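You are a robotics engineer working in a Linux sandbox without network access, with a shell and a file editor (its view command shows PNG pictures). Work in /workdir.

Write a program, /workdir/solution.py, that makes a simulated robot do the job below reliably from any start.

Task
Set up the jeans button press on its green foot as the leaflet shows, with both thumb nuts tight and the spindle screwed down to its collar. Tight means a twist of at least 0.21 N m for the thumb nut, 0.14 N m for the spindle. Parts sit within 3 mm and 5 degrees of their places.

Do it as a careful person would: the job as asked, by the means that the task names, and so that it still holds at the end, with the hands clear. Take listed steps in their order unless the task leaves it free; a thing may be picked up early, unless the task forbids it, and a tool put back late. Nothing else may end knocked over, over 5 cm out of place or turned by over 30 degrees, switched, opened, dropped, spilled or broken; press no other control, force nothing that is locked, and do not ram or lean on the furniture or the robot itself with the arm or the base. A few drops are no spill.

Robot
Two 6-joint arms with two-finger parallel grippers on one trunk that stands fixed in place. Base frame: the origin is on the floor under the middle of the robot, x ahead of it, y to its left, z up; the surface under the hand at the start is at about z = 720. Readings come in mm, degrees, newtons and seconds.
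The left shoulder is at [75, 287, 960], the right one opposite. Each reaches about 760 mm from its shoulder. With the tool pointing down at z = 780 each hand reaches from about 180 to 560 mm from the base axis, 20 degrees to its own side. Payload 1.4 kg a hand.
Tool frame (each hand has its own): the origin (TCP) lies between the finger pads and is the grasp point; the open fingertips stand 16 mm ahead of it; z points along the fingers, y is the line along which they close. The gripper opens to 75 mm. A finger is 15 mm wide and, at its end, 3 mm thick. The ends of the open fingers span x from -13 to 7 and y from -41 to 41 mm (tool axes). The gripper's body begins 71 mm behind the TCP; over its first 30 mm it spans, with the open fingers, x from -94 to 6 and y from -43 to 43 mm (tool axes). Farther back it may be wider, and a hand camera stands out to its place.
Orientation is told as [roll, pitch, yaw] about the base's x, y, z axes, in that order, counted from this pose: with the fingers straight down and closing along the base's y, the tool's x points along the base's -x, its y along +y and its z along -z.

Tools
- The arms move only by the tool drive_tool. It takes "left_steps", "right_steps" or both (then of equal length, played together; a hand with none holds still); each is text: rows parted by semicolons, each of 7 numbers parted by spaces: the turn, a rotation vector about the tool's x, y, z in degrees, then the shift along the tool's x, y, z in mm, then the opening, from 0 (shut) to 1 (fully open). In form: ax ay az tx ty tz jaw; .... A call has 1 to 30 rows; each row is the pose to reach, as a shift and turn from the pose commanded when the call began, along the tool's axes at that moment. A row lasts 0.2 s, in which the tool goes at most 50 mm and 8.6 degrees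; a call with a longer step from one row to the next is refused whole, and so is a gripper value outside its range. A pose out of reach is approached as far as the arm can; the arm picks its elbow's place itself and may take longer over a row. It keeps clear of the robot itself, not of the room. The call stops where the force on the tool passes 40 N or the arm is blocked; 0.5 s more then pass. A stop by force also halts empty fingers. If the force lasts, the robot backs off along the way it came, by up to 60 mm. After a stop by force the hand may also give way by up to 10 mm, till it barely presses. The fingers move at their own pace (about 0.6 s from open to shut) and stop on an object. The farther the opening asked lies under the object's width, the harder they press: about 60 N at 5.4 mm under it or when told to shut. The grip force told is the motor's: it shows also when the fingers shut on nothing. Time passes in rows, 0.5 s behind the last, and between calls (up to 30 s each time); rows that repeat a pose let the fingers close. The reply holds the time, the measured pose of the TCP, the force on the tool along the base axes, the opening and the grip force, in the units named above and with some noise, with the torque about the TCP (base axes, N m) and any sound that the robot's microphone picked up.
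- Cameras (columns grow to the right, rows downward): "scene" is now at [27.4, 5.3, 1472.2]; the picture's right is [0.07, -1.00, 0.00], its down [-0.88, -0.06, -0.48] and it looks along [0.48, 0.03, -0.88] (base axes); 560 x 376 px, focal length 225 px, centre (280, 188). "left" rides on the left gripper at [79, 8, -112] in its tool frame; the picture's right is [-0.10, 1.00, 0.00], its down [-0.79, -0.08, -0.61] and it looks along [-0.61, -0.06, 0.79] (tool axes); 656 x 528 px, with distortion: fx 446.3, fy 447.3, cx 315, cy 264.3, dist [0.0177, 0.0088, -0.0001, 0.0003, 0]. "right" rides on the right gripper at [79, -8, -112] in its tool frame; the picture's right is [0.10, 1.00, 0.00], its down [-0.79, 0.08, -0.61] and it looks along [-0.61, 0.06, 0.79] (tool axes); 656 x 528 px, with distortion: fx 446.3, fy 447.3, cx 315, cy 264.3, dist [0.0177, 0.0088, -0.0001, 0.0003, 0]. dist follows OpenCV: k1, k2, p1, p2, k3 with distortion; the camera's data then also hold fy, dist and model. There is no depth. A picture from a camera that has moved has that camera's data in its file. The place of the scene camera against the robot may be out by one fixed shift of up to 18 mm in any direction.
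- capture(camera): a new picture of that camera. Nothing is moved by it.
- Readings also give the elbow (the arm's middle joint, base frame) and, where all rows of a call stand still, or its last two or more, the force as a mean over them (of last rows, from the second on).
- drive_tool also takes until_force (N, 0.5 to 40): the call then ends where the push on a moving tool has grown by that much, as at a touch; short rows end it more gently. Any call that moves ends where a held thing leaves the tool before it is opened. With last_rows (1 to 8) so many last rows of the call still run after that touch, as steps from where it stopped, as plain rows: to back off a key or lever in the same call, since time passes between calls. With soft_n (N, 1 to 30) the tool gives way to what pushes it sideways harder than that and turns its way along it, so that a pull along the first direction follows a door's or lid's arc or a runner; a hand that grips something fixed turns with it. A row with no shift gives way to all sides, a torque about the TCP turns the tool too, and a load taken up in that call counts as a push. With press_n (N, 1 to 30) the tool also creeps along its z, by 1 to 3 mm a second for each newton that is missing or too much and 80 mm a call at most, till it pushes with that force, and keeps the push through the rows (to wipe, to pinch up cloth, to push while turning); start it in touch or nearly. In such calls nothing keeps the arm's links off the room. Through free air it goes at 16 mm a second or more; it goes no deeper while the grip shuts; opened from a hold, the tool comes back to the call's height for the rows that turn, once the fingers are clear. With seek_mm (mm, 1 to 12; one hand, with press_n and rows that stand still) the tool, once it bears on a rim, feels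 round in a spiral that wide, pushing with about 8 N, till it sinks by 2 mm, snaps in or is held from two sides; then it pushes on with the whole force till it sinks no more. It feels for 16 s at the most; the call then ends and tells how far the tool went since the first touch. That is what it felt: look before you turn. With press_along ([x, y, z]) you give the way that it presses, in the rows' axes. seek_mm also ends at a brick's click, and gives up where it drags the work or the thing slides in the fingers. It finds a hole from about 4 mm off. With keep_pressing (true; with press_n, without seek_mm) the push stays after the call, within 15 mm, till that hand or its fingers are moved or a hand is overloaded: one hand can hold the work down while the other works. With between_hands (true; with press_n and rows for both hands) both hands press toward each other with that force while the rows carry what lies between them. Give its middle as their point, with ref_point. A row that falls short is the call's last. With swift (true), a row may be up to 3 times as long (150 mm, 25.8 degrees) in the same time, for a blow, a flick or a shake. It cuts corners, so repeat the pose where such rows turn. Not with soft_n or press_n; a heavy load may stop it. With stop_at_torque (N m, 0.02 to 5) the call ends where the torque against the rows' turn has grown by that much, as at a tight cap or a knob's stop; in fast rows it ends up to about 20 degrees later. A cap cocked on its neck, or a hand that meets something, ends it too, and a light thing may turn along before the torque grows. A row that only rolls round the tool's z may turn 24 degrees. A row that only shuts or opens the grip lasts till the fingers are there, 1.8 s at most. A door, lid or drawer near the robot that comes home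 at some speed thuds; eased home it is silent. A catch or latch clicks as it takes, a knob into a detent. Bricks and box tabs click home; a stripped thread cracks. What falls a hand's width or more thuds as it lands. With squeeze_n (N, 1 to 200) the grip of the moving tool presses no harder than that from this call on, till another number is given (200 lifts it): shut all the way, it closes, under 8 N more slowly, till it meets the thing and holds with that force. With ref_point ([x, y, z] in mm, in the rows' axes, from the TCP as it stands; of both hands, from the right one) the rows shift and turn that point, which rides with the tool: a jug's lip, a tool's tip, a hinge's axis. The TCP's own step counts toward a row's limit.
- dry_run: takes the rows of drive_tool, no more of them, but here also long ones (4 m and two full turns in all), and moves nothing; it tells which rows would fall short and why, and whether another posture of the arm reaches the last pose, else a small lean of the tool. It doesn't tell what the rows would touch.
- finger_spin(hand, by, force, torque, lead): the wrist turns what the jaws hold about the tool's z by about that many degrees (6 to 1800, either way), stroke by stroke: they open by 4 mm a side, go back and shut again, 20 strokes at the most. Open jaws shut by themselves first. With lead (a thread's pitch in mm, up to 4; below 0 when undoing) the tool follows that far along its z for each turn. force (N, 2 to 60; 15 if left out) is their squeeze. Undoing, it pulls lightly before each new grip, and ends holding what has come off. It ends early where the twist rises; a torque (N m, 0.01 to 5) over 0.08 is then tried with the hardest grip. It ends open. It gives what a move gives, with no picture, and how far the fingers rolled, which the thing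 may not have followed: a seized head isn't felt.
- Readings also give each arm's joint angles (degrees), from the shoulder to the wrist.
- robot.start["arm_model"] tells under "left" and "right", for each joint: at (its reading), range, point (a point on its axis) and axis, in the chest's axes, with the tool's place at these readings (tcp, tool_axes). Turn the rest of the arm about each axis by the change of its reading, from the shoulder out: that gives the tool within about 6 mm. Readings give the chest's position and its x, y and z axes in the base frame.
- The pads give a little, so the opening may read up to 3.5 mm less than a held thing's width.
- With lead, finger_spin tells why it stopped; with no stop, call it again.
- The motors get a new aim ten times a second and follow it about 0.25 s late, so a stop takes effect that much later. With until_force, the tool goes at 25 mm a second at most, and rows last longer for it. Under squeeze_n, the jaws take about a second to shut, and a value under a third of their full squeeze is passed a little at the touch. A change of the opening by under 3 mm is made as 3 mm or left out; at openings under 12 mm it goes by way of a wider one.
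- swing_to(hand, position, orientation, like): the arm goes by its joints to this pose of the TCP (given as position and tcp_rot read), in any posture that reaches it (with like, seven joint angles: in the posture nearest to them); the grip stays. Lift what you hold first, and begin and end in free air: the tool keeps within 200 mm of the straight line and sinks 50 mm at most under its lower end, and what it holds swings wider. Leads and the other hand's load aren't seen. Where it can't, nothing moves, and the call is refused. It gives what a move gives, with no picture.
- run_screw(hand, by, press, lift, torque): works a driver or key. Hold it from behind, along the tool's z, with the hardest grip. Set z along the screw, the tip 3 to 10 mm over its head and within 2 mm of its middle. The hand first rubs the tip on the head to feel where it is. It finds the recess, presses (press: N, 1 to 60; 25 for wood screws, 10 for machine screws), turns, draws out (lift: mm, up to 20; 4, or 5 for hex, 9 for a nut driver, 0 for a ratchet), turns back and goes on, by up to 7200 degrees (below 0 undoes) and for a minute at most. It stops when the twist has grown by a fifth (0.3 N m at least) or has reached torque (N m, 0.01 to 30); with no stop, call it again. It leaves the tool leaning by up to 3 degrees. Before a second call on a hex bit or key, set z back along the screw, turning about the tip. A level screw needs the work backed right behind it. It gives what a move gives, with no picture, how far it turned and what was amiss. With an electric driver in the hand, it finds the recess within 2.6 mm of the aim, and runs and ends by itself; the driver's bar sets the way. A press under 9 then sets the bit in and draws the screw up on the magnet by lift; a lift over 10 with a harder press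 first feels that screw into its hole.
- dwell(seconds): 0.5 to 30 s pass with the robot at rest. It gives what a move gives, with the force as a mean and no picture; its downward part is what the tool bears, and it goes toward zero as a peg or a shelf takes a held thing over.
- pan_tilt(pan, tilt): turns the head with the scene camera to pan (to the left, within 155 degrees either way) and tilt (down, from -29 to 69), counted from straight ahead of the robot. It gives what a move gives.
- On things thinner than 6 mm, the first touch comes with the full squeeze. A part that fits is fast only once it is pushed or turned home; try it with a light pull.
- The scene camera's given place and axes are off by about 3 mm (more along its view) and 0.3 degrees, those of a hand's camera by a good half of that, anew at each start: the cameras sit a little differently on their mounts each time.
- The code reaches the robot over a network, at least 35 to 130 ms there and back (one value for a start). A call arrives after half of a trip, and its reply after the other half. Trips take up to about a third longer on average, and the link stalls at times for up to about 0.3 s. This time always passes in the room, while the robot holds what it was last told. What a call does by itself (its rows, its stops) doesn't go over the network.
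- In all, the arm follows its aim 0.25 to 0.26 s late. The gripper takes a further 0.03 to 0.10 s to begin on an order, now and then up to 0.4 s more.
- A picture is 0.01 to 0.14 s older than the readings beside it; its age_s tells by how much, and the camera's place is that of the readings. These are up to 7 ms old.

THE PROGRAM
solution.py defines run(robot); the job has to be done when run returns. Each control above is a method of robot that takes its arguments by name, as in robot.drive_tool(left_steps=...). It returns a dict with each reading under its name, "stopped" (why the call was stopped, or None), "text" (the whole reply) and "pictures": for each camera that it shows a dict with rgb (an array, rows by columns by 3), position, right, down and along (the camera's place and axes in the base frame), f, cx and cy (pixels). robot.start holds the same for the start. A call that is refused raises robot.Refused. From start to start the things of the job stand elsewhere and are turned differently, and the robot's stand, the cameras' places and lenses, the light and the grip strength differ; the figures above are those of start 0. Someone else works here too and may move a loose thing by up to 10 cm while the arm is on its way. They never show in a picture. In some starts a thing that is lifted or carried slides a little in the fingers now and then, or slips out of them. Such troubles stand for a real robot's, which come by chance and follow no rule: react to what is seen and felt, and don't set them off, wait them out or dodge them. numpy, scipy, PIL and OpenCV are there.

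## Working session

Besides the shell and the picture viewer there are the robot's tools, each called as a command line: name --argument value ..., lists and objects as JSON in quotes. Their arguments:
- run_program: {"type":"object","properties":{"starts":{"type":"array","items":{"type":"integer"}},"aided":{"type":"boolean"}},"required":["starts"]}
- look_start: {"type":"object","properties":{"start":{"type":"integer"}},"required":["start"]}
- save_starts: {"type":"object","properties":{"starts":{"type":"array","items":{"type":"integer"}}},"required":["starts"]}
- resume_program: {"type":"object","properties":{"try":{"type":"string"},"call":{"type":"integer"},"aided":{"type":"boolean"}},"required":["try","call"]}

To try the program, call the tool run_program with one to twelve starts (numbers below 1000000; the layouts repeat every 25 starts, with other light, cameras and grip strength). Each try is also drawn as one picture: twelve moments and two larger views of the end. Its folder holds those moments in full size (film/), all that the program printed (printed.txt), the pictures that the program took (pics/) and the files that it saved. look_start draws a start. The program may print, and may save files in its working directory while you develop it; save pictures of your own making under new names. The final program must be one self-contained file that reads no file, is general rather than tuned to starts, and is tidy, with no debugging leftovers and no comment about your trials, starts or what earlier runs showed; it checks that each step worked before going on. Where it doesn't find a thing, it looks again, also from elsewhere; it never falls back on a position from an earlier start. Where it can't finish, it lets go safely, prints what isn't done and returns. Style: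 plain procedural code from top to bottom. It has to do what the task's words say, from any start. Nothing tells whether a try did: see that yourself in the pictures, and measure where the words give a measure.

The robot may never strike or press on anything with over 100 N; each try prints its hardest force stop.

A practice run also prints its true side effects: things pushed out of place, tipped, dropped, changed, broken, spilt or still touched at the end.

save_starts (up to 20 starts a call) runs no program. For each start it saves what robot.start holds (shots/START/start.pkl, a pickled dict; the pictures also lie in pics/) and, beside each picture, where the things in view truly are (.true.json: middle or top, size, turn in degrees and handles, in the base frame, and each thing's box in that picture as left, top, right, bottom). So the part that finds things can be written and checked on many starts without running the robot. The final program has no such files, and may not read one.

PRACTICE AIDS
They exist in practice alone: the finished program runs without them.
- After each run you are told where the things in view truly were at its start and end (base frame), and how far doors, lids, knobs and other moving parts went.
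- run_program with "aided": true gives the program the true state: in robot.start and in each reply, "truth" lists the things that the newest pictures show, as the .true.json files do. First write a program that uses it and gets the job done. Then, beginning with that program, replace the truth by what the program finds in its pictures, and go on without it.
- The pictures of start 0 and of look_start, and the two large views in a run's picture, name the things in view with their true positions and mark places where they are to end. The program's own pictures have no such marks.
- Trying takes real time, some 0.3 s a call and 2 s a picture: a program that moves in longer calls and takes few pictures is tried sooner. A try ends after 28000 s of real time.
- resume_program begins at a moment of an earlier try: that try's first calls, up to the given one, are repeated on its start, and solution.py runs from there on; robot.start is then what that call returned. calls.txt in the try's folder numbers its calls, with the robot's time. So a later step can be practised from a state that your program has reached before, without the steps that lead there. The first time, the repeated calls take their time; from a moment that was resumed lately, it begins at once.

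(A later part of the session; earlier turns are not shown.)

View /workdir/runs/042_start16/film.png

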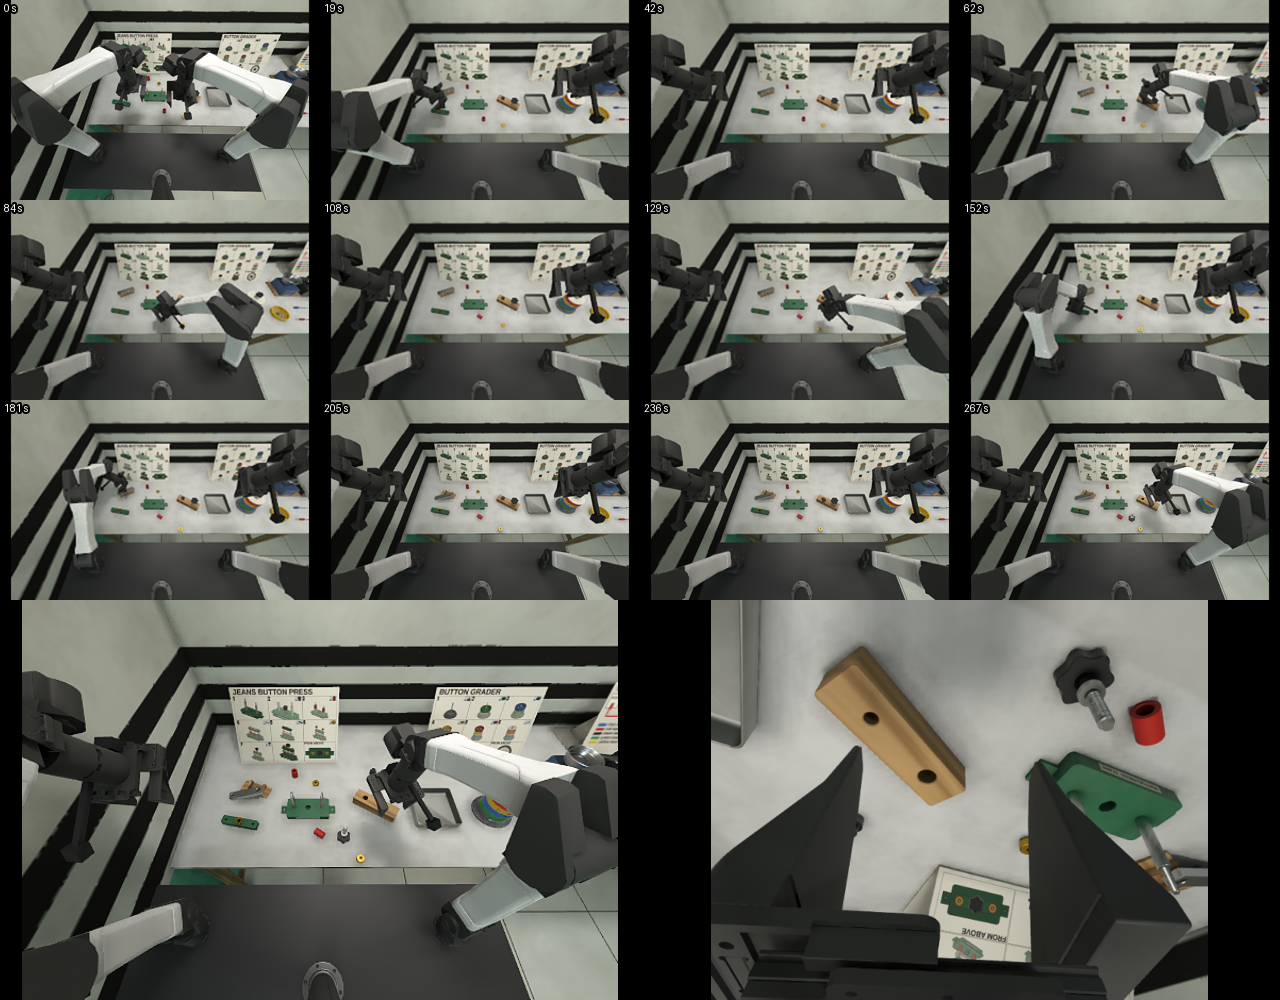

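```bash
cd /workdir; ls; ls src; wc -l src/*
```

```text
build.py
cal.py
dev.py
e1.py
e2.py
e3.py
e4.py
footfits.pkl
geo.py
geo2.py
geo3.py
kin.py
lib0.py
old
parts.py
pics
runs
shots
show.py
solution.py
src
src_039
src_041
st.py
start0
sub.py
t_body.py
t_body2.py
t_die.py
t_far.py
t_map.py
t_plan.py
t_plan2.py
t_scene.py
tq.py
tr.py
tr2.py
v
vis.py
x1.py
x10.py
x11.py
x12.py
x15.py
x16.py
x3.py
x4.py
x5.py
x6.py
x7.py
x8.py
x9.py
zoom.py
a_base.py
b_models.py
c_vision.py
d_survey.py
e_calib.py
f_motion.py
g_plan.py
h_find.py
i_take.py
j_put.py
k_screw.py
l_run.py
z_debug.py
  152 src/a_base.py
   68 src/b_models.py
  275 src/c_vision.py
   68 src/d_survey.py
   90 src/e_calib.py
  191 src/f_motion.py
  215 src/g_plan.py
  145 src/h_find.py
  148 src/i_take.py
  231 src/j_put.py
  131 src/k_screw.py
   72 src/l_run.py
   49 src/z_debug.py
 1835 total
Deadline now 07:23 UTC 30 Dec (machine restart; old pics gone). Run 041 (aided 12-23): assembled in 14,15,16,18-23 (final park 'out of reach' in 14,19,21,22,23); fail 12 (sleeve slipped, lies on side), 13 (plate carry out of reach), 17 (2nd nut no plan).
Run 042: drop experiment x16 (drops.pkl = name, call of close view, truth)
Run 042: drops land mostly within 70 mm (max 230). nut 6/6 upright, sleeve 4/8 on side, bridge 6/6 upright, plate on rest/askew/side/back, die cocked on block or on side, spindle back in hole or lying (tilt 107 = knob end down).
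```

```bash
cd /workdir; cat src/a_base.py src/b_models.py src/c_vision.py
```

```text
"""Sets up the jeans button press in the leaflet's order.

The head camera finds the parts. Each hand camera is calibrated on the fixed foot and then
measures the parts on the table, in the fingers and on the press by fitting their edges.
Lengths are in mm, angles in degrees, poses are 4 x 4 matrices.
"""
import cv2
import numpy as np
from scipy.spatial.transform import Rotation

TABLE = 720.0
SIDE = {'left': 1, 'right': -1}
STATE = {}


class Trouble(Exception):
    """A step has not worked."""


# ---------------------------------------------------------------- poses

def turn(vector):
    return Rotation.from_rotvec(vector, degrees=True).as_matrix()


def about(axis, angle):
    c, s = np.cos(np.radians(angle)), np.sin(np.radians(angle))
    i, j = (axis + 1) % 3, (axis + 2) % 3
    R = np.eye(3)
    R[i, i], R[i, j], R[j, i], R[j, j] = c, -s, s, c
    return R


def pose(R, p):
    T = np.eye(4)
    T[:3, :3], T[:3, 3] = R, p
    return T


def flat(x=0.0, y=0.0, z=0.0, yaw=0.0):
    return pose(about(2, yaw), [x, y, z])


def inv(T):
    return pose(T[:3, :3].T, -T[:3, :3].T @ T[:3, 3])


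def apply(T, points):
    return np.asarray(points, float) @ T[:3, :3].T + T[:3, 3]


def twist(x):
    return pose(turn(x[3:]), x[:3])


def untwist(T):
    return np.r_[T[:3, 3], Rotation.from_matrix(T[:3, :3]).as_rotvec(degrees=True)]


def yaw_of(T):
    return np.degrees(np.arctan2(-T[0, 1], T[1, 1]))


def lean_of(T):
    return np.degrees(np.arccos(np.clip(T[2, 2], -1, 1)))


def wrap(angle, period=360):
    return (angle + period / 2) % period - period / 2


def apart(A, B):
    return np.hypot(*(A[:2, 3] - B[:2, 3]))


# ---------------------------------------------------------------- the arms

DOWN = np.diag([-1.0, 1.0, -1.0])
WRIST_TO_TCP = np.array([44.0, 0.0, 166.3])
UPPER_ARM = 264.0
FOREARM = np.array([245.0, 0.0, 60.0])
WRIST_LINK = 74.0
JOINT_LOW = np.array([-140, -60, 24, -80, -80, -112])
JOINT_HIGH = np.array([140, 110, 168, 80, 80, 112])
HAND_BALLS = np.array([(-21, 0, -10, 53), (-41, 0, -73, 78), (89, 0, -122, 21)], float)   # middle and radius


def other(hand):
    return 'right' if hand == 'left' else 'left'


def arm_base(hand):
    return np.array([60.0, 300.0 * SIDE[hand], 960.0])


def heading(hand, point):
    way = point[:2] - arm_base(hand)[:2]
    return np.degrees(np.arctan2(way[1], way[0]))


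def aim(yaw, tilt):
    """The tool's axes with the fingers pointing down and leaning by tilt toward yaw."""
    return about(2, yaw) @ about(1, -tilt) @ DOWN


def chain(hand, q):
    """The tool's pose, and each joint's axis and a point on it."""
    R1 = about(2, q[0])
    shoulder = arm_base(hand) + R1 @ [20, 0, 0]
    elbow = shoulder + R1 @ about(1, q[1]) @ [0, 0, UPPER_ARM]
    knuckle = elbow + R1 @ about(1, q[1] + q[2] - 90) @ FOREARM
    R4 = R1 @ about(1, q[1] + q[2] + q[3] - 180)
    wrist = knuckle - R4[:, 2] * WRIST_LINK
    R5 = R4 @ about(0, q[4])
    R = R5 @ about(2, q[5]) @ DOWN
    axes = np.array([R1[:, 2], R1[:, 1], R1[:, 1], R1[:, 1], R4[:, 0], R5[:, 2]])
    points = np.array([arm_base(hand), shoulder, elbow, knuckle, wrist, wrist])
    return pose(R, wrist + R @ WRIST_TO_TCP), axes, points


def joints(hand, T):
    """The joint angles for a tool pose, elbow up. Out of reach, the elbow is straight."""
    wrist = T[:3, 3] - T[:3, :3] @ WRIST_TO_TCP - arm_base(hand)
    q0 = np.degrees(np.arctan2(wrist[1], wrist[0]))
    M = about(2, -q0) @ T[:3, :3] @ DOWN
    pitch = np.arctan2(M[0, 2], M[2, 2])
    out = np.hypot(wrist[0], wrist[1]) + WRIST_LINK * np.sin(pitch) - 20
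    up = wrist[2] + WRIST_LINK * np.cos(pitch)
    length = np.linalg.norm(FOREARM)
    bend = np.arccos(np.clip((out ** 2 + up ** 2 - UPPER_ARM ** 2 - length ** 2) / (2 * UPPER_ARM * length), -1, 1))
    q1 = np.arctan2(out, up) - np.arctan2(length * np.sin(bend), UPPER_ARM + length * np.cos(bend))
    q2 = bend + np.arctan2(FOREARM[2], FOREARM[0])
    roll = np.arcsin(np.clip(-M[1, 2], -1, 1))
    return np.r_[q0, np.degrees([q1, q2, pitch + np.pi - q1 - q2, roll, np.arctan2(M[1, 0], M[1, 1])])]


def off_body(hand, T):
    """How far the hand stays from the robot's platform, mast and shoulder at this true tool pose."""
    read = chain(hand, joints(hand, T) - STATE['errors'][OFFSETS[hand]])[0]
    x, y, z = apply(read, HAND_BALLS[:, :3]).T
    platform = np.linalg.norm(np.maximum([x - 155, np.abs(y) - 420, z - 856], 0), axis=0)
    shoulder = np.linalg.norm(np.maximum([np.hypot(x - 63, np.abs(y) - 300) - 47, z - 1018], 0), axis=0)
    return (np.min([platform, shoulder, np.hypot(x, y) - 70], axis=0) - HAND_BALLS[:, 3]).min()


def room(hand, T):
    """What the arm has to spare at this true tool pose: degrees in its tightest joint, or mm of reach or to the body."""
    q = joints(hand, T) - STATE['errors'][OFFSETS[hand]]
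    if joints(hand, T)[2] < 15:
        return -20.0
    reach = 129 * (np.cos(np.radians(JOINT_LOW[2] - 14)) - np.cos(np.radians(q[2] - 14)))
    return min((q - JOINT_LOW).min(), (JOINT_HIGH - q).min(), reach, off_body(hand, T) - 6)

# ---------------------------------------------------------------- shapes of the parts

def prism(x, half_x, half_y, radius, z0, z1, colour, kind='solid', lobes=0.0):
    """An upright prism with rounded corners. Its kind is 'solid', 'hole', 'cover' (edges unused)
    or 'under' (in the shadow, with edges unused, while the part is upright)."""
    core = np.array([half_x - radius, half_y - radius], float)
    count = int(np.clip(round(radius * 1.1), 2, 18))
    bow = (np.arange(count) + 0.5) / count * np.pi / 2
    bow = np.c_[np.cos(bow), np.sin(bow)]
    rim, out = [], []
    for quarter in range(4):
        a, b = core if quarter % 2 == 0 else core[::-1]
        n = int(round(b / 1.6))
        side = np.c_[np.full(n, a + radius), ((np.arange(n) + 0.5) / max(n, 1) * 2 - 1) * b]
        R = about(2, 90 * quarter)[:2, :2]
        rim.append(np.r_[side, [a, b] + radius * bow] @ R.T)
        out.append(np.r_[np.tile([1.0, 0.0], (n, 1)), bow] @ R.T)
    rim, out = np.vstack(rim), np.vstack(out)
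    if lobes:
        rim = rim - out * lobes * (1 - np.cos(6 * np.arctan2(rim[:, 1:], rim[:, :1]))) / 2
        out = (np.roll(rim, -1, 0) - np.roll(rim, 1, 0))[:, ::-1] * [1, -1]
        out /= np.linalg.norm(out, axis=1, keepdims=True)
    return dict(at=np.array([x, 0.0]), core=core, radius=radius, z=(z0, z1), colour=colour, kind=kind,
                rim=rim + [x, 0], out=out, lobes=lobes)


def rod(x, radius, z0, z1, colour, kind='solid', lobes=0.0):
    return prism(x, radius, radius, radius, z0, z1, colour, kind, lobes)


def moved(model, x, z, yaw=0):
    """The model shifted, with its lobes turned by yaw."""
    R = about(2, yaw)[:2, :2]
    model = [dict(p, rim=p['rim'] @ R.T, out=p['out'] @ R.T) if p['lobes'] else p for p in model]
    return [dict(p, at=p['at'] + [x, 0], rim=p['rim'] + [x, 0], z=(p['z'][0] + z, p['z'][1] + z)) for p in model]


POST_X, FOOT_TOP, POST_TOP, STUD_TOP = 52.0, 22.0, 92.0, 120.0
DIE_X, SPINDLE_X, BLOCK_TOP, COLLAR_Z, REST_TOP = -45.0, 40.0, 36.0, 49.0, 22.0
MODELS = {
    'foot': [prism(0, 79.8, 39.85, 8.1, 0.6, 21.7, 'green'), prism(0, 103.6, 15.6, 2, 0.6, 6.3, 'green'),
             rod(0, 9.4, 0, 21.7, 'black', 'hole')]
            + [rod(s * POST_X, 6.95, 21.7, 91.2, 'steel') for s in (-1, 1)]
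            + [rod(s * POST_X, 3.9, 91.2, 119.6, 'steel') for s in (-1, 1)],
    'die': [rod(0, 13.8, 0.3, 13.4, 'black'), rod(0, 7.9, -13, 0, 'black')],
    'sleeve': [rod(0, 12.8, 0.3, 35.8, 'red'), rod(0, 7.5, 0, 35.8, 'black', 'hole')],
    'plate': [prism(0, 67.85, 15.85, 5.9, 0.3, 13.8, 'steel'), rod(0, 9, -12, 0, 'black', 'under')]
             + [rod(s * POST_X, 8.5, 0, 14, 'steel', 'hole') for s in (-1, 1)],
    'bridge': [prism(0, 67.9, 15.9, 6.3, 0.3, 18, 'green'), rod(0, 13.8, 18, 25.6, 'brass'),
               rod(0, 6.3, 0, 25.6, 'black', 'hole')] + [rod(s * POST_X, 4.6, 0, 18, 'black', 'hole') for s in (-1, 1)],
    'nut': [rod(0, 13.55, 5.5, 15.6, 'brass'), rod(0, 10, 0, 5.5, 'brass', 'under'), rod(0, 4.15, 0, 15.9, 'black', 'hole')],
    'spindle': [rod(0, 5.9, -45, 0, 'steel'), rod(0, 10.85, 0, 5, 'steel'), rod(0, 6.9, 5, 22.5, 'steel'),
                rod(0, 24.35, 22.5, 37.6, 'black', lobes=4.1)],
    'block': [prism(0, 84.8, 24.8, 3.9, 0.5, 35.7, 'wood')],
    'rest': [prism(0, 59.8, 24.8, 1, 0.3, 5.2, 'wood')] + [prism(s * 30, 5.8, 22.6, 1, 5.2, 21.8, 'wood') for s in (-1, 1)],
}
MODELS['spindle'] = moved(MODELS['spindle'], 0, 0, 30)
POST = moved(MODELS['foot'][4::2], -POST_X, 0)
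MODELS['block with spindle'] = MODELS['block'] + moved(MODELS['spindle'], SPINDLE_X, COLLAR_Z)
MODELS['full block'] = MODELS['block with spindle'] + moved(MODELS['die'][:1], DIE_X, BLOCK_TOP)
MODELS['plate on rest'] = MODELS['rest'] + moved(MODELS['plate'], 0, REST_TOP)

# Top and side colours, in a picture where the table is 170.
PAINT = {'green': ((58, 104, 76), (40, 76, 54)), 'red': ((140, 42, 42), (112, 26, 26)),
         'brass': ((185, 138, 50), (135, 98, 36)), 'wood': ((165, 122, 78), (122, 86, 52)),
         'steel': ((108, 108, 110), (100, 100, 100)), 'black': ((56, 56, 58), (36, 36, 38))}


# ---------------------------------------------------------------- pictures

FINGER_FRONT = np.array([(7, 0, -70), (7, 0, 12), (4, 0, 16), (4, 3, 16), (7, 3.5, 12), (7, 4.7, 2),
                         (7, 8, -15), (7, 11, -22), (7, 18, -36), (7, 36, -70)], float)
FINGER_PAD = np.array([(7, 0, -70), (7, 0, 12), (4, 0, 16), (-4, 0, 16), (-7, 0, 13.5), (-22.5, 0, -5),
                       (-76, 0, -70)], float)
FACES = np.r_[[(np.cos(a), np.sin(a), 0) for a in np.arange(24) * np.pi / 12], [(0, 0, 1), (0, 0, -1)]]
FAR_RIM, NEAR_RIM, BOTTOM_RIM, OUTLINE, HOLE_RIM = range(5)
EDGE_WEIGHT = np.array([1, 0.6, 0.7, 1, 0.8])


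def ramp(x, zero, one):
    return np.clip((x - zero) / (one - zero), 0, 1)


def camera_pose(picture):
    U, _, V = np.linalg.svd(np.array([picture['right'], picture['down'], picture['along']]).T)
    return pose(U @ V, picture['position'])


def prepare(picture):
    """A view: the picture balanced on the table's white, its colour maps and its lens."""
    rgb = cv2.GaussianBlur(picture['rgb'].astype(np.float32), (0, 0), 0.7)
    pixels = rgb[::4, ::4].reshape(-1, 3)
    top = pixels.max(1)
    pale = (pixels.min(1) > 0.7 * top) & (top > 70) & (top < 250)
    white = np.median(pixels[pale], 0) if pale.sum() > 200 else np.full(3, 170.0)
    rgb = rgb * (170 / white).astype(np.float32)
    r, g, b = cv2.split(cv2.GaussianBlur(rgb, (0, 0), 0.6))
    level = np.maximum(np.maximum(r, g), b) + 10
    warm = ramp((r - b) / level, 0.18, 0.35) * ramp(g / (r + 1), 0.42, 0.55)
    tint = dict(green=ramp((g - np.maximum(r, 0.85 * b)) / level, 0.07, 0.25), brass=warm, wood=warm,
                red=ramp((r - 1.6 * np.maximum(g, b)) / level, 0.1, 0.35), dark=ramp(level, 200, 20),
                black=ramp(level, 110, 70) * ramp(np.abs(r - g) + np.abs(g - b), 30, 15))
    tint['steel'] = 1 - np.clip(tint['green'] + tint['red'] + warm, 0, 1)
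    return dict(rgb=rgb, tint=tint, hidden=np.zeros(r.shape, np.uint8), camera=camera_pose(picture),
                f=np.array([picture['f'], picture.get('fy', picture['f'])]),
                centre=np.array([picture['cx'], picture['cy']]), dist=np.array(picture.get('dist', np.zeros(5)), float))


def project(view, points):
    """Pixels of points given in the camera's frame."""
    x = points[:, :2] / np.maximum(points[:, 2:], 5)
    r2 = np.minimum((x * x).sum(1, keepdims=True), 2)
    k1, k2, p1, p2, k3 = view['dist']
    x = x * (1 + r2 * (k1 + r2 * (k2 + r2 * k3))) + 2 * x[:, :1] * x[:, 1:] * [p1, p2] + (r2 + 2 * x * x) * [p2, p1]
    return x * view['f'] + view['centre']


def onto_level(view, pixel, z):
    """Where the ray through a pixel meets the height z."""
    x = np.asarray(pixel, float)
    guess = (x - view['centre']) / view['f']
    for _ in range(3):
        guess = guess + (x - project(view, np.array([[*guess * 100, 100]]))[0]) / view['f']
    ray, eye = view['camera'][:3, :3] @ [*guess, 1], view['camera'][:3, 3]
    return eye + ray * (z - eye[2]) / min(ray[2], -0.05)


def fill(image, pixels, value=1):
    cv2.fillPoly(image, [np.round(np.clip(pixels, -5000, 5000) * 16).astype(np.int32)], value, shift=4)


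def finger_mask(view, mount, gap):
    """The part of a hand camera's picture that the gripper covers."""
    mask = np.zeros_like(view['hidden'])
    for side in (-1, 1):
        for face in (FINGER_FRONT, FINGER_PAD):
            fill(mask, project(view, apply(inv(mount), (face + [0, gap / 2, 0]) * [1, side, 1])))
    a, b = project(view, apply(inv(mount), [(-35, -60, -48), (-35, 60, -48)]))
    way = (b - a) / np.linalg.norm(b - a) * 1000
    fill(mask, np.array([a - way, b + way, b + way + [0, 2000], a - way + [0, 2000]]))
    return mask


def outlines(view, model, T):
    """For each prism, the farthest first: itself, and the pixels of its nearer end and of its outline."""
    eye = inv(T)[2, 3]
    for p in sorted(model, key=lambda p: (min(eye - p['z'][0], p['z'][1] - eye, 0), p['kind'] == 'hole')):
        far, near = (project(view, apply(T, np.c_[p['rim'], np.full(len(p['rim']), z)]))
                     for z in p['z'][::1 if eye > np.mean(p['z']) else -1])
        both = near if p['kind'] == 'hole' else np.r_[far, near]
        yield p, near, cv2.convexHull(both.astype(np.float32))[:, 0]


def silhouette(view, model, place):
    mask = np.zeros_like(view['hidden'])
    for _, _, outline in outlines(view, model, inv(view['camera']) @ place):
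        fill(mask, outline)
    return mask


def grown(mask, pixels):
    return cv2.dilate(mask, cv2.getStructuringElement(cv2.MORPH_ELLIPSE, (2 * pixels + 1, 2 * pixels + 1)))


def features(rgb):
    """Colour and darkness, all zero on the bare table."""
    r, g, b = cv2.split(rgb)
    total = r + g + b + 45
    return cv2.merge([3 * (r - g) / total, 2 * (g - b) / total, 0.7 * np.clip(1 - total / 555, 0, 1)])


def search(view, model, place, span, yaws=(0,), shrink=2):
    """Slides a painted model over the picture. Returns the best likeness (1 is perfect) and that place."""
    best = (0.0, place)
    if 'features' not in view:
        seen = (view['hidden'] == 0).astype(np.float32)
        view['features'] = np.dstack([features(view['rgb']) * seen[..., None], seen])
    height, width = view['hidden'].shape
    for yaw in yaws:
        turned = flat(*place[:3, 3], yaw) @ pose(place[:3, :3], 0)
        T = inv(view['camera']) @ turned
        shapes = list(outlines(view, model, T))
        pixels = np.vstack([outline for _, _, outline in shapes])
        band = 3 * shrink
        low = np.maximum(np.floor(pixels.min(0)) - band, -span).astype(int)
        size = (np.minimum(pixels.max(0) + band, [width + span, height + span]) - low).astype(int) // shrink + 1
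        if T[2, 3] < 40 or size.min() < 4:
            continue
        canvas = np.full((3 * size[1], 3 * size[0], 4), (170, 170, 170, 0), np.float32)
        for p, end, outline in shapes:
            for face, colour in zip((outline, end), PAINT[p['colour']][::-1 if abs(place[2, 2]) > 0.7 else 1]):
                fill(canvas, (face - low + 0.5) * 3 / shrink - 0.5, (*colour, 1))
        canvas = cv2.GaussianBlur(cv2.resize(canvas, tuple(size), interpolation=cv2.INTER_AREA), (0, 0), 1.0 / shrink)
        wanted = features(canvas[..., :3].copy())
        near = grown((canvas[..., 3] > 0.3).astype(np.uint8), 3).astype(np.float32)
        steps = span // shrink
        corner = np.float32([[1, 0, steps * shrink - low[0]], [0, 1, steps * shrink - low[1]]])
        patch = cv2.warpAffine(view['features'], corner, tuple((size + 2 * steps) * shrink))
        patch = cv2.resize(patch, tuple(size + 2 * steps), interpolation=cv2.INTER_AREA)
        there, energy = patch[..., :3].copy(), (wanted ** 2).sum(2)
        likeness = 2 * cv2.matchTemplate(there, wanted, cv2.TM_CCORR) / (
            cv2.matchTemplate((there ** 2).sum(2), near, cv2.TM_CCORR)
            + cv2.matchTemplate(0.15 + 0.85 * patch[..., 3], energy, cv2.TM_CCORR) + 1e-3)
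        row, column = np.unravel_index(likeness.argmax(), likeness.shape)
        if likeness[row, column] > best[0]:
            middle = apply(turned, [0, 0, np.mean(model[0]['z'])])
            pixel = project(view, apply(inv(view['camera']), [middle]))[0] + (np.array([column, row]) - steps) * shrink
            best = (float(likeness[row, column]), flat(*(onto_level(view, pixel, middle[2]) - middle)) @ turned)
    return best


def edges(model, eye, upright):
    """Points on the edges that show from eye, with their tangents, outward ways, prisms and roles."""
    found = []

    def add(points, tangent, outward, index, role):
        n = len(points)
        found.append(np.c_[points, np.broadcast_to(tangent, (n, 3)), np.broadcast_to(outward, (n, 3)),
                           np.full(n, index), np.broadcast_to(role, n)])

    for index, p in enumerate(model):
        z0, z1 = p['z']
        if p['kind'] == 'cover' or (p['kind'] == 'under' and upright):
            continue
        out = np.c_[p['out'], np.zeros(len(p['out']))]
        along = np.cross([0, 0, 1], out)
        for z, way in ((z1, 1), (z0, -1)):
            rim = np.c_[p['rim'], np.full(len(out), z)]
            facing, end_shows = ((eye - rim) * out).sum(1) > 0, (eye[2] - z) * way > 0
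            if end_shows and p['kind'] == 'hole':
                add(rim, along, -out, index, HOLE_RIM)
            elif end_shows:
                add(rim, along, out, index, np.where(facing, NEAR_RIM, FAR_RIM))
            elif p['kind'] != 'hole':
                add(rim[facing], along[facing], out[facing] + [0, 0, way], index, BOTTOM_RIM)
        middle = p['at'] - eye[:2]
        if p['kind'] == 'hole' or p['lobes'] or np.linalg.norm(np.maximum(np.abs(middle) - p['core'], 0)) < p['radius'] + 1:
            continue
        corners = middle + p['core'] * [(1, 1), (-1, 1), (-1, -1), (1, -1)]
        ahead = np.arctan2(middle[1], middle[0])
        bearing = wrap(np.arctan2(corners[:, 1], corners[:, 0]) - ahead, 2 * np.pi)
        half = np.arcsin(np.minimum(p['radius'] / np.hypot(*corners.T), 1))
        count = max(2, int((z1 - z0) / 2))
        heights = z0 + (z1 - z0) * (np.arange(count) + 0.5) / count
        for side in (-1, 1):
            k = np.argmax(side * bearing + half)
            angle = ahead + bearing[k] + side * (half[k] + np.pi / 2)
            way = np.array([np.cos(angle), np.sin(angle), 0])
            line = np.c_[np.tile(eye[:2] + corners[k] + p['radius'] * way[:2], (count, 1)), heights]
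            add(line, [0, 0, 1], way, index, OUTLINE)
    found = np.vstack(found)
    start, way = found[:, :3] @ FACES.T, (eye - found[:, :3]) @ FACES.T
    way[np.abs(way) < 1e-9] = 1e-9
    shows = np.ones(len(found), bool)
    for index, p in enumerate(model):
        if p['kind'] != 'hole':
            sides = FACES[:24, :2] @ p['at'] + np.abs(FACES[:24, :2]) @ p['core'] + p['radius']
            t = (np.r_[sides, p['z'][1] - 0.2, -p['z'][0] - 0.2] - start) / way
            misses = np.where(way < 0, t, 0).max(1).clip(0) >= np.where(way > 0, t, 1).min(1)
            shows &= misses | (found[:, 9] == index)
    found = found[shows]
    return found[:, :3], found[:, 3:6], found[:, 6:9], found[:, 9].astype(int), found[:, 10].astype(int)


def sample(image, pixels):
    return cv2.remap(image, pixels.astype(np.float32), None, cv2.INTER_LINEAR, borderMode=cv2.BORDER_REPLICATE)


def match_edges(view, model, T, reach, hidden):
    """Looks across each edge of the model for the picture's edge, up to reach pixels away."""
    points, tangents, outward, index, role = edges(model, inv(T)[:3, 3], lean_of(view['camera'] @ T) < 45)
    pixels = project(view, apply(T, points))
    shows = ((pixels > 4) & (pixels < np.array(hidden.shape[::-1]) - 5)).all(1)
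    shows[shows] = hidden[tuple(np.round(pixels[shows, ::-1]).astype(int).T)] == 0
    if shows.sum() < 8:
        return None
    points, tangents, outward, index, role, pixels = (a[shows] for a in (points, tangents, outward, index, role, pixels))
    along = project(view, apply(T, points + 0.2 * tangents)) - pixels
    along /= np.linalg.norm(along, axis=1, keepdims=True) + 1e-9
    normal = np.c_[-along[:, 1], along[:, 0]]
    normal[((project(view, apply(T, points + 0.2 * outward)) - pixels) * normal).sum(1) < 0] *= -1
    steps = np.arange(-2 * reach - 6, 2 * reach + 7) * 0.5
    grid = pixels[:, None] + steps[None, :, None] * normal[:, None]
    profile = sum(sample(view['rgb'], grid + k * along[:, None]) for k in (-1.2, 0, 1.2)) / 3
    slope = np.linalg.norm(profile[:, 7:-5] - profile[:, 5:-7], axis=2)
    contrast = slope / ((profile[:, 7:-5] + profile[:, 5:-7]).mean(2) / 2 + 30)
    likely = np.ones_like(slope)
    for i in np.unique(index):
        p, mine = model[i], index == i
        dark_hole = p['kind'] == 'hole' and p['colour'] == 'black'
        tint = sample(view['tint']['dark' if dark_hole else p['colour']], grid[mine])
        inside, outside = tint[:, 1:-11], tint[:, 11:-1]
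        if dark_hole:
            likely[mine] = np.clip(0.15 + 4 * (outside - inside), 0.1, 1)
        elif p['colour'] == 'steel':
            likely[mine] = np.clip(0.6 + inside - outside, 0.1, 1)
        else:
            likely[mine] = np.where(role[mine, None] == NEAR_RIM, 0.7 * np.minimum(inside, outside),
                                    np.clip(1.75 * inside - 1.5 * outside, 0, 1))
    peak = np.zeros_like(slope, bool)
    peak[:, 1:-1] = (slope[:, 1:-1] >= slope[:, :-2]) & (slope[:, 1:-1] > slope[:, 2:])
    steps = steps[6:-6]
    score = peak * likely * contrast / (contrast + 0.12) * np.exp(-0.5 * (steps / (0.8 * reach)) ** 2)
    score *= sample(hidden, grid[:, 6:-6]) == 0
    rows, best = np.arange(len(score)), score.argmax(1).clip(1, len(steps) - 2)
    before, at, after = (slope[rows, best + k] for k in (-1, 0, 1))
    shift = steps[best] + 0.25 * np.clip((before - after) / np.minimum(before - 2 * at + after, -1e-6), -1, 1)
    weight = np.where(score[rows, best] > 0.08, np.minimum(score[rows, best] / 0.5, 1), 0) * EDGE_WEIGHT[role]
    return dict(points=points, normal=normal, pixels=pixels + shift[:, None] * normal, weight=weight, index=index)


def edge_errors(view, T, match):
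    """How far each matched edge lies from the model's, and how that changes with the model's pose."""
    points = apply(T, match['points'])
    scaled = match['normal'] * view['f']
    z = points[:, 2:]
    slope = np.c_[scaled / z, -(scaled * points[:, :2]).sum(1, keepdims=True) / z ** 2] @ T[:3, :3]
    errors = ((match['pixels'] - project(view, points)) * match['normal']).sum(1)
    return errors, np.c_[slope, np.radians(np.cross(match['points'], slope))]


def fit(view, model, expected, sigma, start=None, reaches=(10, 6, 4, 3, 2), hidden=None):
    """The place at which the model's edges lie on the picture's. Sigma tells how sure the expected place is,
    along and about the base's axes."""
    hidden = view['hidden'] if hidden is None else hidden
    level = np.kron(np.eye(2), expected[:3, :3]) / np.array(sigma, float)[:, None]
    prior = level.T @ level
    T0 = inv(view['camera']) @ expected
    T = T0 if start is None else inv(view['camera']) @ start
    for reach in reaches:
        match = match_edges(view, model, T, reach, hidden)
        if match is None:
            return dict(place=expected, good=0, share=0.0)
        for scale in (0.6, 0.35, 0.25):
            errors, J = edge_errors(view, T, match)
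            weight = match['weight'] / (1 + (errors / max(scale * reach, 0.5)) ** 2) ** 2 / max(1, 0.1 * reach ** 2)
            info = J.T @ (J * weight[:, None])
            T = T @ twist(np.linalg.solve(info + prior, J.T @ (weight * errors) - prior @ untwist(inv(T0) @ T)))
    good = (np.abs(edge_errors(view, T, match)[0]) < 1) & (match['weight'] > 0)
    view.setdefault('drawn', []).append((T, dict(points=match['points'].astype(np.float16)), good))  #D
    return dict(place=view['camera'] @ T, info=info, good=int(good.sum()), share=good.mean())
```

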